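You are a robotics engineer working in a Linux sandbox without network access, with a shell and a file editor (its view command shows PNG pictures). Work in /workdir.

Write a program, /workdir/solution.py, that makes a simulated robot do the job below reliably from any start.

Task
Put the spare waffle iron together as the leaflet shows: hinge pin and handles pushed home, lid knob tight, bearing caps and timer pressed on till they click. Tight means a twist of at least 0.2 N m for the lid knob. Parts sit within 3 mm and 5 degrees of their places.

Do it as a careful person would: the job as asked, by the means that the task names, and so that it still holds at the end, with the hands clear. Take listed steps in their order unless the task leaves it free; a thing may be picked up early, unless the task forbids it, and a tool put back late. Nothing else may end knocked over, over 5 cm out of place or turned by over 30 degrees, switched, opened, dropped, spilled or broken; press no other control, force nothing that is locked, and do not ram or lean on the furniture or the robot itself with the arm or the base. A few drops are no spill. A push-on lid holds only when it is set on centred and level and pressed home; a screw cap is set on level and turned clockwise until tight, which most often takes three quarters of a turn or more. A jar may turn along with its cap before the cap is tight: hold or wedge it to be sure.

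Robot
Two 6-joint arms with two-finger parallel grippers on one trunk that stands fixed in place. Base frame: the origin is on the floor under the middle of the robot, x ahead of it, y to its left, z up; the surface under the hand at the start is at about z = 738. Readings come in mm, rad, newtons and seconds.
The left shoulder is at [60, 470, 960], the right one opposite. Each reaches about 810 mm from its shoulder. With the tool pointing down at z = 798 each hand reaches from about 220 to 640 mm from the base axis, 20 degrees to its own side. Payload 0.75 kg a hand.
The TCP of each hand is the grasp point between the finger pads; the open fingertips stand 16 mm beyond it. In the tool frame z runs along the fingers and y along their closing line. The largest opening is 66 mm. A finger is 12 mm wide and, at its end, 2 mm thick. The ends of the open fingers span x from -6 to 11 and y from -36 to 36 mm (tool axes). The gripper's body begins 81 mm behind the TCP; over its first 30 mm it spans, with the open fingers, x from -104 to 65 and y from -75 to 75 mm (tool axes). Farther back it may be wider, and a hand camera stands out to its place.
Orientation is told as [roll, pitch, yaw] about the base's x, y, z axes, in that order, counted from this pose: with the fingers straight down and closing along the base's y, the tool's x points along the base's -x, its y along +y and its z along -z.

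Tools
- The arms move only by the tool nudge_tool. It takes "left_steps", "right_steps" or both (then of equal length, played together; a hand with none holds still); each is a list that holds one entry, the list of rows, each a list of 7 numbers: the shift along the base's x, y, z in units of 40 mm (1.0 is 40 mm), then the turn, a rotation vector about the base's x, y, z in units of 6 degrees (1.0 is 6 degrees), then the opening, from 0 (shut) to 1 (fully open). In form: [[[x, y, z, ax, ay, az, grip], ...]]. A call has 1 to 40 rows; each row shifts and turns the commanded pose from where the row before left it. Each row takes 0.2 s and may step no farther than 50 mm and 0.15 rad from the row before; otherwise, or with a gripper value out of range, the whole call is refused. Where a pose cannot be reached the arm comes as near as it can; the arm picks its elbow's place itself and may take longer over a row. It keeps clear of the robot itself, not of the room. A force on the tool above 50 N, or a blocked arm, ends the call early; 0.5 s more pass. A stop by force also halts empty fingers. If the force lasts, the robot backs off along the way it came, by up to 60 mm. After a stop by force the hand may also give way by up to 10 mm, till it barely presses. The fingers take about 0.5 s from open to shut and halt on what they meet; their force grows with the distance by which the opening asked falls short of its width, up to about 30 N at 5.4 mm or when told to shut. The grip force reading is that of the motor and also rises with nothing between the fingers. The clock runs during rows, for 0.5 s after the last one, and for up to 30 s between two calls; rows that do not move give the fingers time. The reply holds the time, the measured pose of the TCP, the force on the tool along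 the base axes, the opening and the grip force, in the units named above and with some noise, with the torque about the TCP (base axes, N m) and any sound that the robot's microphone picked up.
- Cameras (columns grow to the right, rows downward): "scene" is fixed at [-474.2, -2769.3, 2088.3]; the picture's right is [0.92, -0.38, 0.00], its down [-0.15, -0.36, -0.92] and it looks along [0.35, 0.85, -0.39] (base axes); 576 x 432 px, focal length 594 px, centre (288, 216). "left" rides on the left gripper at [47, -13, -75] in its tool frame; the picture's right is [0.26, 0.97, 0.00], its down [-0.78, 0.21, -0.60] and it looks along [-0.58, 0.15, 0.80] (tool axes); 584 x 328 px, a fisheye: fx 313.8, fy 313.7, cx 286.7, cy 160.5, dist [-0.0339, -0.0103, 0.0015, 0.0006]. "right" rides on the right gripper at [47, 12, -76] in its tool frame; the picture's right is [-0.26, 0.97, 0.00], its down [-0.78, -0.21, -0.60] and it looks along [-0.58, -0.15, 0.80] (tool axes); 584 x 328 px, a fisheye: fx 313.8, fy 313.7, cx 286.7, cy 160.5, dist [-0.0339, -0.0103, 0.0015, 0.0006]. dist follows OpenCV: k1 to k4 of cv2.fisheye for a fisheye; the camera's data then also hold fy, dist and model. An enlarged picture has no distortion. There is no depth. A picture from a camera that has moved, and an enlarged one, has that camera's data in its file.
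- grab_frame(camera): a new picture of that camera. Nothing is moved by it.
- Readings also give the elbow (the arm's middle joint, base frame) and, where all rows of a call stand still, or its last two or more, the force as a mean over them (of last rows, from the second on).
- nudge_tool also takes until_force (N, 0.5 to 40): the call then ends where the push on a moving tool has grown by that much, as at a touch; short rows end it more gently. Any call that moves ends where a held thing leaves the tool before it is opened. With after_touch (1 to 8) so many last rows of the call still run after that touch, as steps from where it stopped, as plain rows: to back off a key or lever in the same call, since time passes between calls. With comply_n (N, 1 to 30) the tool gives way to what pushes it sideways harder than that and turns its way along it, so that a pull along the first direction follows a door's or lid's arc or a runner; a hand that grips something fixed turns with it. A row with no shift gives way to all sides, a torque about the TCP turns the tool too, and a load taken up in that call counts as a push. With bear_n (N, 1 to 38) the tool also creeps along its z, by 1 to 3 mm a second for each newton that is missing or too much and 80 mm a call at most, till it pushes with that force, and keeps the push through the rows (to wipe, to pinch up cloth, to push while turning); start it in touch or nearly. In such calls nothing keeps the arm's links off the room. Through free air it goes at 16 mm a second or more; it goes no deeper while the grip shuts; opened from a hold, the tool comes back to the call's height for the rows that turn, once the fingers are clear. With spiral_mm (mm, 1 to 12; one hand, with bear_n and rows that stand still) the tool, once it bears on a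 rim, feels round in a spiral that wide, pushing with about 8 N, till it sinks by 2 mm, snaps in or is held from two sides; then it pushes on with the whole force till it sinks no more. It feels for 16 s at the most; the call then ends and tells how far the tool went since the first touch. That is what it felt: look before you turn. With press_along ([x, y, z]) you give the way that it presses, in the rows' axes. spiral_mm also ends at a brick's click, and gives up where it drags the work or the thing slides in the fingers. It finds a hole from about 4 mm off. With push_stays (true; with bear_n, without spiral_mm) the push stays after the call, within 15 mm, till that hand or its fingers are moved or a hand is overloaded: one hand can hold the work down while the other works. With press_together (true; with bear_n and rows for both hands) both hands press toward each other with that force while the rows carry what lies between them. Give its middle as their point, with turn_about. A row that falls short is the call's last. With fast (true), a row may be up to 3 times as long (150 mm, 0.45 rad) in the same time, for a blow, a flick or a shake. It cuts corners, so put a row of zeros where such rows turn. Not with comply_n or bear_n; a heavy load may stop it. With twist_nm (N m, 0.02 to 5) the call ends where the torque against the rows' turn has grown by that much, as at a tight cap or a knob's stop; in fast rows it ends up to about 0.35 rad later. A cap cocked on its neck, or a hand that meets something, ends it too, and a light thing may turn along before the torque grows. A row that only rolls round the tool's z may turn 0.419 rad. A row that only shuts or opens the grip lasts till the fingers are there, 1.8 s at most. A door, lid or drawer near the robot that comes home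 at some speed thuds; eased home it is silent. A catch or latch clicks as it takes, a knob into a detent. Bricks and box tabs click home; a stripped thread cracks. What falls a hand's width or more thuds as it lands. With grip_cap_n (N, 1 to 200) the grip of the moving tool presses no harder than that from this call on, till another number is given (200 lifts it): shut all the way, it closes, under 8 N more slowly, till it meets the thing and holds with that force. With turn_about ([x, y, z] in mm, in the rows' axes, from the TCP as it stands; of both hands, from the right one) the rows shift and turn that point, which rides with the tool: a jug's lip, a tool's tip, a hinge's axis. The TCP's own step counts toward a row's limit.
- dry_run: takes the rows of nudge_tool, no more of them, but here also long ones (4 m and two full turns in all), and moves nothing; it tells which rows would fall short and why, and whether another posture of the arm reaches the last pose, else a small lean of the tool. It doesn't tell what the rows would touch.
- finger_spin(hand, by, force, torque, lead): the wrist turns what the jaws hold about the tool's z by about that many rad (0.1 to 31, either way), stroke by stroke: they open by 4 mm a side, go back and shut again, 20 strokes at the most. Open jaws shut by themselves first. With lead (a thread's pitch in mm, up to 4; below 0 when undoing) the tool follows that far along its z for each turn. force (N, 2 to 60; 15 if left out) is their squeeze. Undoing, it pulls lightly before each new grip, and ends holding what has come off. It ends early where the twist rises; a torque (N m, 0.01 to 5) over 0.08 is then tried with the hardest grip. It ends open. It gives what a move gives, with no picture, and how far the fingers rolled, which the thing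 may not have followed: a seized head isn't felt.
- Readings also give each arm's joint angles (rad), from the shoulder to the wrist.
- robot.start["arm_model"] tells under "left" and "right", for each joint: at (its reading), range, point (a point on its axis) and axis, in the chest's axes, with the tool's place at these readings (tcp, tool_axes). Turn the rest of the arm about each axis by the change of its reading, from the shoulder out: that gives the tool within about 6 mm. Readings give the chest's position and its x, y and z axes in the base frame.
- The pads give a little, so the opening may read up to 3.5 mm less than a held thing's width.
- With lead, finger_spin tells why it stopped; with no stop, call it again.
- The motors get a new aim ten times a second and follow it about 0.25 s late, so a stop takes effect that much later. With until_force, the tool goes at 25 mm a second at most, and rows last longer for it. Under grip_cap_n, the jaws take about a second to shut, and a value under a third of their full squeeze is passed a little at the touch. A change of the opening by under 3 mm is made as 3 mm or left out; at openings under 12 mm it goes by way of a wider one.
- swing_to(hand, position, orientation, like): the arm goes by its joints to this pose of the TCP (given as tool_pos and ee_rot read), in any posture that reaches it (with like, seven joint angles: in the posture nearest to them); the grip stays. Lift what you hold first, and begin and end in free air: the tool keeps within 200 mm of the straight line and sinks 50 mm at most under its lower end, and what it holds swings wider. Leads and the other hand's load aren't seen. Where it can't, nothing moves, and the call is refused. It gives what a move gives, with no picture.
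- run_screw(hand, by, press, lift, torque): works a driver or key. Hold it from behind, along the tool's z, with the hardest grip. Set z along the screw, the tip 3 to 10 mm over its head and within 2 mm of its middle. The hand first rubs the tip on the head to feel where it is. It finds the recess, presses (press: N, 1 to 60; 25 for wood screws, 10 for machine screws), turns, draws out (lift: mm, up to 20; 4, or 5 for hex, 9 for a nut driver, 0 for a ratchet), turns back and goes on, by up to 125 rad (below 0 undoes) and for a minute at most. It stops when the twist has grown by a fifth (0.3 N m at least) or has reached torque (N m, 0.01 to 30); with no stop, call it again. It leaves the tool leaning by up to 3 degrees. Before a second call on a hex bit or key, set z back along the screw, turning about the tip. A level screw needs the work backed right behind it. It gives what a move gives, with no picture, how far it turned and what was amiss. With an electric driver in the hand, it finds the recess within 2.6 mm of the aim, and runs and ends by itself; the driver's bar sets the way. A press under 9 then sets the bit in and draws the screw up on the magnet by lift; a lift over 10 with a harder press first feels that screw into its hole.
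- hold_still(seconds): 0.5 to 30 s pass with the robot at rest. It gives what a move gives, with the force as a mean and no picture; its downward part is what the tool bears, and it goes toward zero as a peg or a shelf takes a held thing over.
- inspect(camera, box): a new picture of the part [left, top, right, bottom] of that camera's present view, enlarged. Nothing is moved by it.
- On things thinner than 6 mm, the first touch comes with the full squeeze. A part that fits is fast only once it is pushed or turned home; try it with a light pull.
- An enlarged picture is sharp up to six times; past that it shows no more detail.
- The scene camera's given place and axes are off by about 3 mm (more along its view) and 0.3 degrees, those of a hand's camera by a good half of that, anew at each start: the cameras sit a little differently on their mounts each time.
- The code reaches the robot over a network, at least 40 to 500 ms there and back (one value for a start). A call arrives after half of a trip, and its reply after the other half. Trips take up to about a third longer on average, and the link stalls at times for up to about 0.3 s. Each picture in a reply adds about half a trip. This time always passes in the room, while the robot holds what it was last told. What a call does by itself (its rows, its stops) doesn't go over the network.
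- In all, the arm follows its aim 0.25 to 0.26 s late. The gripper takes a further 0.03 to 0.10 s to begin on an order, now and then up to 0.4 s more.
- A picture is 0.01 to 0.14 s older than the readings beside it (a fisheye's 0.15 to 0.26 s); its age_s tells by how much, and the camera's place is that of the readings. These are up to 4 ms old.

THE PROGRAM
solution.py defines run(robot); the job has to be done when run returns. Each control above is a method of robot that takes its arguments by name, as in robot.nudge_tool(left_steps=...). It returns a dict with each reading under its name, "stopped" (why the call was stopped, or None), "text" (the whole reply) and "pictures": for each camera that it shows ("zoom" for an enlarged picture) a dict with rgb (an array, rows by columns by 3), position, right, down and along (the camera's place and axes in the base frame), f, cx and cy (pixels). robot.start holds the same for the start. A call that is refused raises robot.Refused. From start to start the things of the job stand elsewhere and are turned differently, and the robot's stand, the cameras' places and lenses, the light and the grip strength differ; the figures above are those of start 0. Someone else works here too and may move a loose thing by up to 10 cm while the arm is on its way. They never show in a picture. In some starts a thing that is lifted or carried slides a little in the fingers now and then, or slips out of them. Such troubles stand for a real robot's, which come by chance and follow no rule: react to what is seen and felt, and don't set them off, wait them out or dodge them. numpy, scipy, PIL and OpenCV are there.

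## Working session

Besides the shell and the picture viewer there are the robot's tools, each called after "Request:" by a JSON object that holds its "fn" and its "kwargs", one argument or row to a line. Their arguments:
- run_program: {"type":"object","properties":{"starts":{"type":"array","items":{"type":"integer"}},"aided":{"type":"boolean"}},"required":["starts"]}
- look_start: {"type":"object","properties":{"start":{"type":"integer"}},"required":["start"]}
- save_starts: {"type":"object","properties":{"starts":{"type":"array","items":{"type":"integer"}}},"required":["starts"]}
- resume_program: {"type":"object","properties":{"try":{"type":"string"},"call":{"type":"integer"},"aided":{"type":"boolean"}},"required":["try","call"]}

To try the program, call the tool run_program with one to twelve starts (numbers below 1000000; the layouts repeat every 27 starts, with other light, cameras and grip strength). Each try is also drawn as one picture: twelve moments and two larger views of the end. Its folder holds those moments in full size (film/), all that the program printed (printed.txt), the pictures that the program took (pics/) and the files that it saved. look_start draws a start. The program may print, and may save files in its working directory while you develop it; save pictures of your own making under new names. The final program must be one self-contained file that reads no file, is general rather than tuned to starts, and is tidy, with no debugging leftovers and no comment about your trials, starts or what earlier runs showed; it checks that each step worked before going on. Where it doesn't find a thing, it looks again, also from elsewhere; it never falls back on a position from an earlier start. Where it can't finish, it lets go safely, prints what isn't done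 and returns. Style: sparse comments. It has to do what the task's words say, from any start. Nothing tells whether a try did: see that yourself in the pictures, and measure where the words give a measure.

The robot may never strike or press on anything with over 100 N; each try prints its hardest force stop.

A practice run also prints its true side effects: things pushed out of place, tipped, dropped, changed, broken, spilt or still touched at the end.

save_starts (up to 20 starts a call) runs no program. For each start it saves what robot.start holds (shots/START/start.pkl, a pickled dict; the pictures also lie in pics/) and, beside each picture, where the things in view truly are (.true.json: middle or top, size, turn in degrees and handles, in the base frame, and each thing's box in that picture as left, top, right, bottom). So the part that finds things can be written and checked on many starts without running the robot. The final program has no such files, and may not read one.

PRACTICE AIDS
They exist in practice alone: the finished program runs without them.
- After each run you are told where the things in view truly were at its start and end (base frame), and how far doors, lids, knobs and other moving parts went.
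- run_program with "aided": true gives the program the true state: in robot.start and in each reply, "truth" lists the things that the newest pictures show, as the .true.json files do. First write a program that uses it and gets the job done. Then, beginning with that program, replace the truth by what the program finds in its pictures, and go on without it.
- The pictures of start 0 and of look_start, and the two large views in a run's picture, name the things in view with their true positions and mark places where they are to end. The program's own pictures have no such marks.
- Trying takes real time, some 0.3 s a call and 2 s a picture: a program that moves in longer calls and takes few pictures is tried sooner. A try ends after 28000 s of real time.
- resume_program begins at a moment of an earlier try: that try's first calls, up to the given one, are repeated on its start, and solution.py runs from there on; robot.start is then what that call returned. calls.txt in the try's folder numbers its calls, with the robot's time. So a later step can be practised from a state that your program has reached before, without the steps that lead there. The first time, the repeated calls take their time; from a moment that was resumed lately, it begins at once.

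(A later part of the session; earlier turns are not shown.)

```bash
cd /workdir && ls && wc -l src/*.py && cat src/a_core.py src/b_shape.py
```

```text
__pycache__
alltruth.txt
bundle.py
calib.py
crop.py
dims1.pkl
errm.py
errm2.py
exp1.py
exp10.py
exp11.py
exp12.py
exp2.py
exp3.py
exp4.py
exp5.py
exp6.py
exp7.py
exp8.py
exp9.py
fing.py
kin.py
lg.sh
m2.py
meas.py
mk.sh
mont.py
pics
plot.py
pmodels.py
replay.py
res.py
runs
shots
showlog.py
solution.py
src
start0
sub.py
tmp
topview.py
tune.py
vv.py
   214 src/a_core.py
   182 src/b_shape.py
   113 src/c_edge.py
   166 src/d_parts.py
    29 src/dev_kin.py
   117 src/dev_log.py
    82 src/dev_min.py
   162 src/e_belief.py
   204 src/f_arm.py
   140 src/g_find.py
   256 src/h_world.py
   290 src/i_hands.py
   196 src/j_table.py
   311 src/k_job.py
  2462 total
import cv2
import numpy as np
from scipy.spatial import ConvexHull, cKDTree
from scipy.spatial.transform import Rotation

DEG = np.pi / 180
EX, EY, EZ = np.eye(3)
SIDE = {"left": 1.0, "right": -1.0}
DOWN = np.diag([-1.0, 1.0, -1.0])
UPPER, UPPER_LEAN, FORE, HAND = 305.94, 0.1974, 300.0, 199.8
Q_LOW = np.array([-3.054, -1.815, 0.035, -3.054, -1.832, -3.054])
Q_HIGH = np.array([3.054, 1.221, 3.106, 3.054, 2.199, 3.054])


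def vec(*a):
    return np.array(a, float)


def unit(v):
    v = np.asarray(v, float)
    return v / max(np.linalg.norm(v), 1e-12)


def wrap(a, period=2 * np.pi):
    return (a + period / 2) % period - period / 2


def rot(v):
    return cv2.Rodrigues(np.asarray(v, float).reshape(3, 1))[0]


def rotvec(R):
    return Rotation.from_matrix(R).as_rotvec()


def rx(a):
    c, s = np.cos(a), np.sin(a)
    return np.array([[1, 0, 0], [0, c, -s], [0, s, c]])


def ry(a):
    c, s = np.cos(a), np.sin(a)
    return np.array([[c, 0, s], [0, 1, 0], [-s, 0, c]])


def rz(a):
    c, s = np.cos(a), np.sin(a)
    return np.array([[c, -s, 0], [s, c, 0], [0, 0, 1]])


def pose(p=(0, 0, 0), R=None):
    T = np.eye(4)
    T[:3, 3] = p
    if R is not None:
        T[:3, :3] = R
    return T


def flat(x, y, z, yaw=0.0):
    return pose((x, y, z), rz(yaw))


def inv(T):
    return pose(-T[:3, :3].T @ T[:3, 3], T[:3, :3].T)


def apply(T, P):
    return np.asarray(P, float) @ T[:3, :3].T + T[:3, 3]


def shifted(T, d):
    return pose(T[:3, 3] + d, T[:3, :3])


def yaw_of(T):
    return np.arctan2(T[1, 0] - T[0, 1], T[0, 0] + T[1, 1])


def gap(A, B):
    return np.linalg.norm(A[:3, 3] - B[:3, 3]), np.linalg.norm(rotvec(A[:3, :3] @ B[:3, :3].T))


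def blend(A, B, t):
    turn = rotvec(B[:3, :3] @ A[:3, :3].T)
    return pose(A[:3, 3] + t * (B[:3, 3] - A[:3, 3]), rot(t * turn) @ A[:3, :3])


def skew(w):
    return np.array([[0, -w[2], w[1]], [w[2], 0, -w[0]], [-w[1], w[0], 0]])


def screw(x):
    """The pose that a twist (shift, turn) leads to."""
    K = skew(x[3:])
    return pose((np.eye(3) + K / 2 + K @ K / 6) @ x[:3], rot(x[3:]))


def unscrew(T):
    w = rotvec(T[:3, :3])
    K = skew(w)
    return np.r_[np.linalg.solve(np.eye(3) + K / 2 + K @ K / 6, T[:3, 3]), w]


def adjoint(T):
    R = T[:3, :3]
    return np.block([[R, skew(T[:3, 3]) @ R], [np.zeros((3, 3)), R]])


def spread(x, y, z, roll, pitch, yaw):
    """A covariance from deviations in mm and degrees."""
    return np.diag(vec(x, y, z, roll * DEG, pitch * DEG, yaw * DEG) ** 2)


def shoulder(hand):
    return vec(60, 470 * SIDE[hand], 960)


def arm_points(hand, q):
    """Elbow, wrist and tool pose for six joint angles."""
    s = SIDE[hand]
    base = rz(-s * q[0])
    elbow = shoulder(hand) + base @ ry(q[1] + UPPER_LEAN)[:, 2] * UPPER
    R = base @ ry(q[1] + q[2])
    wrist = elbow + R[:, 2] * FORE
    R = R @ rz(-s * q[3]) @ ry(q[4]) @ rz(-s * q[5])
    return elbow, wrist, pose(wrist + R[:, 2] * HAND, R)


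def forward(hand, q):
    return arm_points(hand, q)[2]


def arm_axes(hand, q):
    """Each joint's axis and a point on it, and the tool pose."""
    s = SIDE[hand]
    elbow, wrist, T = arm_points(hand, q)
    across = rz(-s * q[0])[:, 1]
    fore = (wrist - elbow) / FORE
    axes = np.array([-s * EZ, across, across, -s * fore, rot(-s * q[3] * fore) @ across, -s * T[:3, 2]])
    return axes, np.array([shoulder(hand), shoulder(hand), elbow, wrist, wrist, wrist]), T


def torques(hand, q, force, at=(0, 0, 0)):
    """Joint torques (N m) from a force on a point of the tool."""
    axes, points, T = arm_axes(hand, q)
    return np.cross(axes, apply(T, at) - points) @ force / 1000


def weight_torques(hand, q):
    axes, points, T = arm_axes(hand, q)
    centres = np.array([(points[1] + points[2]) / 2, (points[2] + points[3]) / 2, apply(T, (0, 0, -120))])
    lever = np.cross(axes[:, None], centres[None] - points[:, None])[..., 2]
    return -(lever * (np.arange(6)[:, None] <= [1, 2, 5])) @ vec(8, 8, 9) / 1000


def joints_for(hand, T, margin=0.0):
    """Joint angles with the elbow up and the wrist bent down, or None."""
    s = SIDE[hand]
    w = T[:3, 3] - HAND * T[:3, 2] - shoulder(hand)
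    d = np.linalg.norm(w)
    if not 120 < d < UPPER + FORE - 0.5:
        return None
    yaw = np.arctan2(w[1], w[0])
    aim = np.arctan2(np.hypot(w[0], w[1]), w[2])
    upper = aim - np.arccos((UPPER ** 2 + d * d - FORE ** 2) / (2 * UPPER * d))
    fore = aim + np.arccos((FORE ** 2 + d * d - UPPER ** 2) / (2 * FORE * d))
    M = (rz(yaw) @ ry(fore)).T @ T[:3, :3]
    q = vec(-s * yaw, upper - UPPER_LEAN, fore - upper + UPPER_LEAN, -s * np.arctan2(M[1, 2], M[0, 2]),
            np.arccos(np.clip(M[2, 2], -1, 1)), -s * np.arctan2(M[2, 1], -M[2, 0]))
    if np.any(q < Q_LOW + margin) or np.any(q > Q_HIGH - margin):
        return None
    return q


class Camera:
    def __init__(self, pic):
        self.rgb = pic.get("rgb")
        R = np.array([pic["right"], pic["down"], pic["along"]], float).T
        u, _, v = np.linalg.svd(R)
        self.T = pose(pic["position"], u @ v)
        self.f = vec(pic["f"], pic.get("fy", pic["f"]))
        self.c = vec(pic["cx"], pic["cy"])
        self.dist = np.array(pic["dist"], float) if pic.get("model") == "fisheye" else None

    def _bend(self, th):
        t = th * th
        k = self.dist
        return th * (1 + t * (k[0] + t * (k[1] + t * (k[2] + t * k[3]))))

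    def pixels(self, P):
        """Pixels of points given in the camera's own axes."""
        if self.dist is None:
            return P[..., :2] / np.maximum(P[..., 2:], 1e-3) * self.f + self.c
        r = np.maximum(np.hypot(P[..., 0], P[..., 1]), 1e-9)
        scale = self._bend(np.minimum(np.arctan2(r, P[..., 2]), 1.5)) / r
        return P[..., :2] * scale[..., None] * self.f + self.c

    def project(self, P):
        return self.pixels(apply(inv(self.T), P))

    def rays(self, uv):
        m = (np.asarray(uv, float) - self.c) / self.f
        if self.dist is not None:
            r = np.maximum(np.linalg.norm(m, axis=-1), 1e-9)
            th = r.copy()
            for _ in range(6):
                th = th + (r - self._bend(th))
            m = m * (np.tan(np.minimum(th, 1.5)) / r)[..., None]
        d = np.concatenate([m, np.ones(m.shape[:-1] + (1,))], -1) @ self.T[:3, :3].T
        return d / np.linalg.norm(d, axis=-1, keepdims=True)

    def on_level(self, uv, z):
        d = self.rays(uv)
        return self.T[:3, 3] + d * ((z - self.T[2, 3]) / d[..., 2])[..., None]


# ---------------------------------------------------------------- shapes

CREASE, SOFT, INNER = 0, 1, 2
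AXES = {"z": np.eye(3), "x": np.array([EY, EZ, EX]).T, "y": np.array([EZ, EX, EY]).T}


class Convex:
    """Half spaces n.p <= d, cut by a cylinder (centre, axis, radius) if one is given."""

    def __init__(self, n, d, tube=None):
        self.n, self.d, self.tube = np.array(n, float), np.array(d, float), tube

    def span(self, P, V, grow):
        den = V @ self.n.T
        den[np.abs(den) < 1e-9] = 1e-9
        t = (self.d + grow - P @ self.n.T) / den
        near = np.where(den < 0, t, -1e9).max(1)
        far = np.where(den > 0, t, 1e9).min(1)
        if self.tube:
            centre, axis, radius = self.tube
            p = P - centre
            p = p - np.outer(p @ axis, axis)
            v = V - np.outer(V @ axis, axis)
            a, b = (v * v).sum(1) + 1e-12, (p * v).sum(1)
            disc = b * b - a * ((p * p).sum(1) - (radius + grow) ** 2)
            root = np.sqrt(np.maximum(disc, 0))
            near = np.where(disc > 0, np.maximum(near, (-b - root) / a), 1e9)
            far = np.minimum(far, (-b + root) / a)
        return near, far


def cuboid(x, y, z):
    return Convex(np.vstack([-np.eye(3), np.eye(3)]), [-x[0], -y[0], -z[0], x[1], y[1], z[1]])


def drum(radius, ends, centre=(0, 0), axis="z"):
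    M = AXES[axis]
    return Convex([-M[:, 2], M[:, 2]], [-ends[0], ends[1]], (M @ vec(*centre, 0), M[:, 2], radius))


def hull(points):
    planes = np.unique(ConvexHull(points).equations.round(4), axis=0)
    return Convex(planes[:, :3], -planes[:, 3])


def pm(a, middle=0.0):
    return middle - a, middle + a


class Shape:
    """Sampled edges of a part, and the solids that hide them."""

    def __init__(self, step):
        self.step, self.rows, self.solids = step, [], []

    def add(self, P, D, A, B, kind, r, weight):
        n = len(P)
        self.rows.append(np.hstack([np.broadcast_to(np.asarray(v, float), (n, 3)) for v in (P, D, A, B)]
                                   + [np.tile([kind, r, weight], (n, 1))]))

    def count(self, length):
        return max(2, int(length / self.step))

    def line(self, p, q, a, b, kind=CREASE, r=0.0, weight=1.0):
        p, q, a, b = vec(*p), vec(*q), unit(a), unit(b)
        n = self.count(np.linalg.norm(q - p))
        P = p + np.outer((np.arange(n) + 1) / (n + 1), q - p) - r * (a + b) / (1 + a @ b)
        self.add(P, unit(q - p), a, b, kind, r, weight)

    def ring(self, radius, level, a, b, kind=CREASE, r=0.0, centre=(0, 0), axis="z", keep=None, weight=1.0):
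        """A circular edge; a and b are the (radial, axial) normals of its two faces."""
        a, b, M = unit(a), unit(b), AXES[axis]
        n = max(20, self.count(2 * np.pi * radius))
        t = np.arange(n) * 2 * np.pi / n
        out = np.stack([np.cos(t), np.sin(t), 0 * t], 1)
        inset = r * (a + b) / (1 + a @ b)
        P = (out * (radius - inset[0]) + vec(*centre, level - inset[1])) @ M.T
        D, A, B = np.cross(EZ, out) @ M.T, (out * a[0] + EZ * a[1]) @ M.T, (out * b[0] + EZ * b[1]) @ M.T
        k = np.ones(n, bool) if keep is None else keep(out @ M.T)
        self.add(P[k], D[k], A[k], B[k], kind, r, weight)

    def rod(self, radius, ends, centre=(0, 0), axis="z", solid=True):
        M = AXES[axis]
        n = self.count(ends[1] - ends[0])
        P = np.array([M @ vec(*centre, h) for h in np.linspace(*ends, n + 2)[1:-1]])
        sides = [M[:, 0], M[:, 1], -M[:, 0], -M[:, 1]]
        for i in range(4):
            self.add(P, M[:, 2], sides[i], sides[i - 1], SOFT, radius, 1.0)
        if solid:
            self.solid(drum(radius, ends, centre, axis))

    def prism(self, outline, ends, axis="z", r=0.0, caps=(CREASE, CREASE), sides=True, skip=(), weight=1.0):
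        """Edges of an extruded outline; anticlockwise for a body, clockwise for a hole."""
        M, outline = AXES[axis], np.array(outline, float)
        along = np.roll(outline, -1, 0) - outline
        normals = [M @ unit((d[1], -d[0], 0)) for d in along]
        for i, p in enumerate(outline):
            if i not in skip:
                for level, sign, kind in zip(ends, (-1, 1), caps):
                    if kind is not None:
                        face = M[:, 2] * (-sign if kind == INNER else sign)
                        self.line(M @ vec(*p, level), M @ vec(*(p + along[i]), level), normals[i], face, kind,
                                  r if kind != INNER else 0, weight)
            if sides and i not in skip and (i - 1) % len(outline) not in skip:
                convex = along[i - 1][0] * along[i][1] - along[i - 1][1] * along[i][0] > 0
                self.line(M @ vec(*p, ends[0]), M @ vec(*p, ends[1]), normals[i - 1], normals[i],
                          CREASE if convex else INNER, r if convex else 0, weight)

    def box(self, x, y, z, solid=True, **how):
        self.prism(rectangle(x, y), z, **how)
        if solid:
            self.solid(cuboid(x, y, z), r=how.get("r", 0.0))

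    def patch(self, x, y, z, weight=1.0):
        corners = rectangle(x, y)
        for i in range(4):
            self.line((*corners[i - 1], z), (*corners[i], z), EZ, EZ, INNER, weight=weight)

    def solid(self, body, hole=None, r=0.0):
        self.solids.append((body, hole, 0.25 + 0.45 * r))

    def done(self):
        E = np.vstack(self.rows)
        self.P, self.D, self.A, self.B = E[:, 0:3], E[:, 3:6], E[:, 6:9], E[:, 9:12]
        self.kind, self.r, self.weight = E[:, 12:].T
        self.middle = (self.P.min(0) + self.P.max(0)) / 2
        self.size = np.linalg.norm(self.P - self.middle, axis=1).max()
        return self

    def skin(self, step):
        """Points all over the surface."""
        found = [self.P]
        for M in AXES.values():
            low, high = (self.P @ M).min(0) - 3, (self.P @ M).max(0) + 3
            u, v = np.meshgrid(np.arange(low[0], high[0], step), np.arange(low[1], high[1], step))
            P = np.stack([u.ravel(), v.ravel(), np.zeros(u.size)], 1) @ M.T
            V = np.tile(M[:, 2], (len(P), 1))
            for body, hole, _ in self.solids:
                near, far = body.span(P, V, 0)
                first, last = (far, far) if hole is None else hole.span(P, V, 0)
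                first, last = np.where(first < last, [first, last], far)
                for a, b in ((near, np.minimum(first, far)), (np.maximum(last, near), far)):
                    found += [(P + t[:, None] * V)[a < b - 0.01] for t in (a, b)]
        return thinned(np.vstack(found), step)

    def facing(self, eye):
        """Places of the edge samples as seen from eye, which of them face it, and which are outline."""
        v = eye - self.P
        v /= np.linalg.norm(v, axis=1, keepdims=True)
        a, b = (self.A * v).sum(1), (self.B * v).sum(1)
        outline = (a > 0) != (b > 0)
        n = np.where(outline[:, None], self.A * np.abs(b)[:, None] + self.B * np.abs(a)[:, None], self.A + self.B)
        X = self.P + n * (self.r / np.maximum(np.linalg.norm(n, axis=1), 1e-9))[:, None]
        seen = np.where(self.kind == CREASE, (a > 0) | (b > 0),
                        np.where(self.kind == SOFT, outline, (a > 0.05) & (b > 0.05)))
        return X, seen, outline

    def hides(self, X, eye, grow=None):
        V = eye - X
        length = np.linalg.norm(V, axis=1)
        V = V / length[:, None]
        hidden = np.zeros(len(X), bool)
        for body, hole, slack in self.solids:
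            g = -slack if grow is None else grow
            near, far = body.span(X, V, g)
            near, far = np.maximum(near, 0), np.minimum(far, length)
            hit = near < far
            if hole is not None and hit.any():
                first, last = hole.span(X, V, -g)
                hit &= (near < first) | (far > last)
            hidden |= hit
        return hidden


def thinned(P, step):
    return P[np.unique(np.round(P / step), axis=0, return_index=True)[1]]


def rectangle(x, y):
    return [(x[0], y[0]), (x[1], y[0]), (x[1], y[1]), (x[0], y[1])]
```

```bash
cd /workdir && cat src/c_edge.py src/d_parts.py
```

```text
# ---------------------------------------------------------------- edges in pictures

BINS = 8


class View:
    """A picture made ready for the search for edges."""

    def __init__(self, pic):
        self.cam = Camera(pic)
        self.rgb = self.cam.rgb
        self.size = vec(*self.rgb.shape[1::-1])
        self.img = cv2.GaussianBlur(((self.rgb.astype(np.float32) + 6) / 256) ** 0.8 * 256, (0, 0), 0.8)
        self.free = np.ones(self.rgb.shape[:2], bool)
        grey = self.img.mean(2)
        grain = np.abs(cv2.Laplacian(grey, -1))[self.rgb.max(2) < 250]
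        self.floor = max(0.5, 0.9 * float(np.median(grain))) if grain.size else 0.5
        self.maps = {}

    def inside(self, uv):
        ok = ((uv > 2) & (uv < self.size - 3)).all(-1)
        at = np.where(ok[..., None], uv + 0.5, 0).astype(int)
        return ok & self.free[at[..., 1], at[..., 0]]

    def edge_maps(self, spread):
        """For each direction, how near a sharp edge of that direction lies, less the clutter there."""
        if not self.maps:
            soft = cv2.GaussianBlur(self.img, (0, 0), 0.7)
            gx, gy = cv2.Sobel(soft, -1, 1, 0) / 8, cv2.Sobel(soft, -1, 0, 1) / 8
            xx, yy, xy = (gx * gx).sum(2), (gy * gy).sum(2), (gx * gy).sum(2)
            angle = 0.5 * np.arctan2(2 * xy, xx - yy)
            g = np.sqrt(xx + yy)
            v, u = np.indices(g.shape, np.float32)
            du, dv = np.cos(angle), np.sin(angle)
            beside = {k: cv2.remap(g, u + k * du, v + k * dv, cv2.INTER_LINEAR) for k in (-4, -1, 1, 4)}
            sharp = g - 0.5 * (beside[-4] + beside[4])
            ridge = (g >= beside[-1]) & (g > beside[1]) & (sharp > self.floor) & (sharp > 0.3 * g) & self.free
            self.ridges = [ridge & (np.abs(wrap(angle - k * np.pi / BINS, np.pi)) < 0.3) for k in range(BINS)]
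        if spread not in self.maps:
            near = []
            for ridge in self.ridges:
                ridge = ridge.astype(np.float32)
                lines = (ridge > 0) & (cv2.boxFilter(ridge, -1, (7, 7), normalize=False) > 3.5)
                d = cv2.distanceTransform((~lines).astype(np.uint8), cv2.DIST_L2, 3)
                near.append(np.exp(-0.5 * (np.minimum(d, 99) / spread) ** 2))
            near = np.array(near)
            self.maps[spread] = (near - 0.6 * np.roll(near, BINS // 2, 0)) * self.free
        return self.maps[spread]

    def profiles(self, uv, normal, reach):
        """Offsets and strengths of the sharp edges across each sample."""
        k = np.arange(-reach - 5, reach + 6, dtype=np.float32)
        along = np.stack([normal[:, 1], -normal[:, 0]], 1)
        line = uv[:, None] + k[None, :, None] * normal[:, None]
        cut = 0
        for d in (-2.2, -0.75, 0.75, 2.2):
            m = (line + d * along[:, None]).astype(np.float32)
            cut = cut + cv2.remap(self.img, m[..., 0], m[..., 1], cv2.INTER_LINEAR,
                                  borderMode=cv2.BORDER_REPLICATE) / 4
        g = np.linalg.norm(cut[:, 2:] - cut[:, :-2], axis=2) / 2
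        low, mid, high = g[:, 3:-5], g[:, 4:-4], g[:, 5:-3]
        sharp = mid - 0.5 * (np.minimum(g[:, :-8], g[:, 1:-7]) + np.minimum(g[:, 8:], g[:, 7:-1]))
        peak = (mid >= high) & (mid > low) & (sharp > self.floor) & (sharp > 0.3 * mid) & self.inside(line[:, 5:-5])
        offset = k[5:-5] + 0.5 * (low - high) / np.minimum(low - 2 * mid + high, -1e-6)
        return offset, np.where(peak, np.minimum(sharp / (6 * self.floor), 1.0), 0.0)


class Trace:
    """The edge samples of one shape that a view shows; C is the shape's pose in the camera."""

    def __init__(self, view, shape, C, others=(), most=400):
        self.view = view
        eye = inv(C)[:3, 3]
        X, seen, outline = shape.facing(eye)
        P = apply(C, X)
        seen &= (P[:, 2] > 15) & view.inside(view.cam.pixels(P))
        index = np.flatnonzero(seen)
        index = index[~shape.hides(X[index], eye)]
        for other, O in others:
            back = inv(O)
            index = index[~other.hides(apply(back, P[index]), back[:3, 3], 0.3)]
        if len(index) > most:
            index = index[np.linspace(0, len(index) - 1, most).astype(int)]
        uv = view.cam.pixels(P[index])
        t = view.cam.pixels(apply(C, X[index] + 0.1 * shape.D[index])) - uv
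        length = np.linalg.norm(t, axis=1) + 1e-9
        self.index, self.X, self.uv, self.outline = index, X[index], uv, outline[index]
        self.normal = np.stack([-t[:, 1], t[:, 0]], 1) / length[:, None]
        self.weight = shape.weight[index] * np.minimum(length * 10 * shape.step / 4, 1.0)
        self.bin = np.round(np.arctan2(self.normal[:, 1], self.normal[:, 0]) / np.pi * BINS).astype(int) % BINS

    def search(self, reach):
        self.offset, self.strength = self.view.profiles(self.uv, self.normal, reach)

    def moved(self, C):
        return ((self.view.cam.pixels(apply(C, self.X)) - self.uv) * self.normal).sum(1)

    def slopes(self, C):
        """Change of each sample's offset with a shift and a turn of the shape in its own axes."""
        P = apply(C, self.X)
        uv = self.view.cam.pixels(P)
        g = np.stack([((self.view.cam.pixels(P + 0.01 * e) - uv) * self.normal).sum(1) for e in np.eye(3)], 1)
        g = 100 * g @ C[:3, :3]
        return np.hstack([g, np.cross(self.X, g)])

    def pull(self, C, blur):
        """Distance of each sample to the edge that it most likely belongs to, and the trust in that."""
        d = self.offset - self.moved(C)[:, None]
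        w = self.strength * np.exp(-0.5 * (d / blur) ** 2)
        total = w.sum(1)
        return (w * d).sum(1) / (total + 1e-9), total / (total + 0.12)


# ---------------------------------------------------------------- the parts, in mm from the middle of their foot

BOTH = (-1, 1)


def frame_shape(s):
    s.box(pm(170), pm(105), (2, 17.6), r=3)
    s.prism(rectangle(pm(105.5), pm(95.5)), (17.6, 20.5), caps=(INNER, CREASE), sides=False)
    s.prism(rectangle(pm(101.5), pm(91.5))[::-1], (17.6, 20.5), caps=(INNER, CREASE), sides=False)
    s.solid(cuboid(pm(105.5), pm(95.5), (17.6, 20.5)), cuboid(pm(101.5), pm(91.5), (0, 50)))
    for x in (-150, 150):
        s.box(pm(14.8, x), pm(27.7), (17.6, 104), r=0.8, caps=(INNER, CREASE), solid=False)
        s.solid(cuboid(pm(14.8, x), pm(27.7), (17.6, 104)), cuboid(pm(8.2, x), pm(12.2), (90, 120)), r=1)
        s.prism(rectangle(pm(7, x), pm(11))[::-1], (90, 102.8), caps=(None, CREASE), sides=False)
        s.prism(rectangle(pm(8.2, x), pm(12.2))[::-1], (90, 104), caps=(None, CREASE), sides=False)
    s.patch(pm(22, 140), pm(20, -71.7), 18.1)
    s.ring(4, 19, (1, 0), (0, 1), centre=(-140, -72))


def pan_shape(s):
    for k in BOTH:
        for a, b, out in (((k * 100, -80), (k * 100, 80), k * EX), ((-90, k * 90), (90, k * 90), k * EY)):
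            c, d = a - 2 * out[:2], b - 2 * out[:2]
            s.line((*a, 16.3), (*b, 16.3), out, EZ)
            s.line((*c, 16.3), (*d, 16.3), -out, EZ)
            s.line((*a, 0), (*b, 0), out, -EZ, r=3)
            s.line((*c, 2), (*d, 2), -out, EZ, INNER)
        s.box(pm(22), pm(1.5, k * 88.5), (17, 32))
    s.solid(cuboid(pm(100), pm(90), (0, 16.3)), cuboid(pm(98), pm(88), (2, 50)), r=2)


def block_shape(s):
    half = [(19, 12), (19, 38.5), (17.5, 40), (12.9, 40), (11.4, 38.5), (11.4, 28)]
    s.prism(half + [(-y, z) for y, z in half[::-1]], pm(12), "x")
    s.box(pm(6.5), pm(10.5), (0, 12), caps=(CREASE, None))
    s.solid(cuboid(pm(12), pm(19), (12, 28)))
    for k in BOTH:
        s.solid(hull([(x, k * y, z) for x in pm(12) for y, z in half]))


def knuckle(s, y, z, keep):
    s.rod(9, y, (z, -116), "y")
    for end, k in zip(y, BOTH):
        s.ring(9, end, (1, 0), (0, k), centre=(z, -116), axis="y", keep=keep)
        s.ring(4.6, end, (-1, 0), (0, k), centre=(z, -116), axis="y")


def housing_shape(s):
    for radius, k in ((95, 1), (89.5, -1)):
        s.ring(radius, 26, (k, 0), (0, 1), keep=lambda P: np.abs(P[:, 0]) > 0.19)
    s.ring(95, 0.8, (1, 0), (0, -1), r=3)
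    s.ring(88, 4, (-1, 0), (0, 1), INNER)
    s.rod(95, (3, 26), solid=False)
    s.solid(drum(95, (0, 26)), drum(89.5, (4, 99)), r=2)
    s.box((-168, -94), pm(11), (14.3, 26), skip=(1,))
    s.box((94, 180), pm(11), (14.3, 26), skip=(3,))
    s.box((180, 250), pm(7), (15, 25), skip=(3,))
    for k in BOTH:
        for j in BOTH:
            s.line((j * 15.7, k * 88.5, 26), (j * 15.7, k * 93.5, 26), (-j, 0, 0), EZ)
        knuckle(s, pm(5.8, k * 21.8), 40, lambda P: P[:, 2] > -0.6)
        s.box((-121.5, -93), pm(5.5, k * 21.5), (15.5, 25), skip=(1,))


def cap_shape(s):
    s.box(pm(15.4), pm(24.4), (28, 36.2), r=1.5)
    for k in BOTH:
        s.box(pm(15.5), pm(5.55, k * 18.95), (0, 28), caps=(CREASE, None), solid=False, skip=(1 - k,))
        s.solid(cuboid(pm(15.5), pm(5.55, k * 18.95), (0, 28)), cuboid(pm(12.5), pm(19.5), (-5, 50)))
        for j in BOTH:
            s.line((j * 15.5, k * 13.4, 1), (j * 15.5, k * 13.4, 28), (j, 0, 0), (0, -k, 0))
            s.line((j * 12.5, k * 13.4, 1), (j * 12.5, k * 13.4, 28), (-j, 0, 0), (0, -k, 0))


def handle_shape(s):
    s.prism(rectangle(pm(12), (0, 20)), (-36.8, 29.5), "x")
    s.solid(cuboid((-36.8, 29.5), pm(12), (0, 20)), cuboid((-50, 20), pm(8), pm(6.1, 10)))
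    s.box((29.5, 37), pm(12), (0, 20), r=2, skip=(3,))
    s.prism(rectangle(pm(8), pm(6.1, 10))[::-1], (-35.4, 20), "x", caps=(CREASE, None), sides=False)


def eared_shape(s):
    s.ring(87, 25, (1, 0), (0, 1), keep=lambda P: np.abs(P[:, 0]) > 0.16)
    s.ring(81.1, 25, (-1, 0), (0, 1))
    s.ring(87, 0, (1, 0), (0, -1), r=1)
    s.rod(87, (2, 25), solid=False)
    s.solid(drum(87, (0, 25)), drum(81.1, (10, 99)), r=1)
    for k in BOTH:
        s.box(pm(14), pm(14, k * 101), (13.2, 25), skip=(1 - k,))
    for i in range(-3, 4):
        for j in range(-3, 4):
            if i * i + j * j <= 9:
                s.box(pm(6.15, i * 23), pm(6.15, j * 23), (10, 18), caps=(None, CREASE), sides=False)


def bossed_shape(s):
    s.ring(86.8, 15.2, (1, 0), (0, 1), r=1)
    s.ring(87, 6, (1, 0), (0, -1), r=1)
    s.rod(87, (7, 14), solid=False)
    s.solid(drum(87, (6, 15.2)), r=1.5)
    for radius, foot, top in ((11, 15.4, 37.3), (3.5, 37.4, 57.6)):
        s.rod(radius, (foot, top))
        s.ring(radius, top, (1, 0), (0, 1), r=0.6)
        s.ring(radius, foot, (1, 0), (0, 1), INNER)


def lid_shape(s):
    s.ring(94.4, 0, (1, 0), (0, -1))
    s.rod(95, (0.6, 24.7))
    s.ring(95, 24.7, (1, 0), (1, 1))
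    s.ring(84, 34.4, (1, 1), (0.1, 1))
    s.solid(drum(84, (0, 34.4)))
    s.ring(4.5, 35, (-1, 0), (0, 1))
    s.box((40.5, 75), pm(11.7), (35, 46), caps=(None, CREASE))
    s.box((96, 250), pm(7.1), (17, 27), skip=(3,))
    knuckle(s, pm(15), 10, lambda P: P[:, 0] < 0.5)
    s.box((-110.4, -94), pm(15), (8, 19.5), skip=(1,))


def pin_shape(s):
    s.box(pm(10), (-45, -15), (0, 20), r=2)
    s.rod(3.8, (-15, 45), (10, 0), "y")
    s.ring(3.8, 45, (1, 0), (0, 1), centre=(10, 0), axis="y", r=0.5)


def knob_shape(s):
    s.rod(15, (6.2, 18.6))
    s.ring(15, 18.6, (1, 0), (1, 1))
    s.ring(13.3, 21, (1, 1), (0, 1))
    s.ring(15, 6.2, (1, 0), (1, -1))
    s.solid(drum(13.3, (6, 21)))


def timer_shape(s):
    s.box(pm(24), pm(18), (10, 19.5), r=2)
    s.box(pm(24), pm(18), (0, 10), caps=(CREASE, None))
    s.patch(pm(19), (-1.4, 14.4), 19.7)
    s.ring(4.5, 20.5, (1, 0), (0, 1), centre=(0, -9.4))


class Kind:
    """turns: how many ways round it looks the same (0: any); centre: of its weight; weight: about, in N."""

    def __init__(self, name, draw, step, turns, centre, weight):
        self.name, self.turns, self.centre, self.weight = name, turns, vec(*centre), weight
        self.shape = Shape(step)
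        draw(self.shape)
        self.shape.done()
        self.skin = self.shape.skin(3.0)
        self.coarse = thinned(self.skin, 9.0)


FRAME = Kind("frame", frame_shape, 2.5, 1, (0, 0, 20), 12)
PAN = Kind("drip pan", pan_shape, 3, 2, (0, 0, 4), 2.0)
BLOCK = Kind("bearing block", block_shape, 1.5, 2, (0, 0, 21), 0.2)
HOUSING = Kind("housing", housing_shape, 2.5, 1, (8, 0, 12), 5.5)
CAP = Kind("bearing cap", cap_shape, 1.5, 2, (0, 0, 22), 0.2)
HANDLE = Kind("handle", handle_shape, 1.5, 1, (2, 0, 10), 0.2)
EARED = Kind("eared grid", eared_shape, 3, 2, (0, 0, 10), 2.0)
BOSSED = Kind("bossed grid", bossed_shape, 2.5, 0, (0, 0, 10), 2.0)
LID = Kind("lid", lid_shape, 2.5, 1, (12, 0, 22), 5.5)
PIN = Kind("hinge pin", pin_shape, 1.5, 1, (0, -18, 10), 0.3)
KNOB = Kind("lid knob", knob_shape, 1.5, 0, (0, 0, 12), 0.1)
TIMER = Kind("timer", timer_shape, 1.5, 1, (0, 0, 12), 0.2)
```

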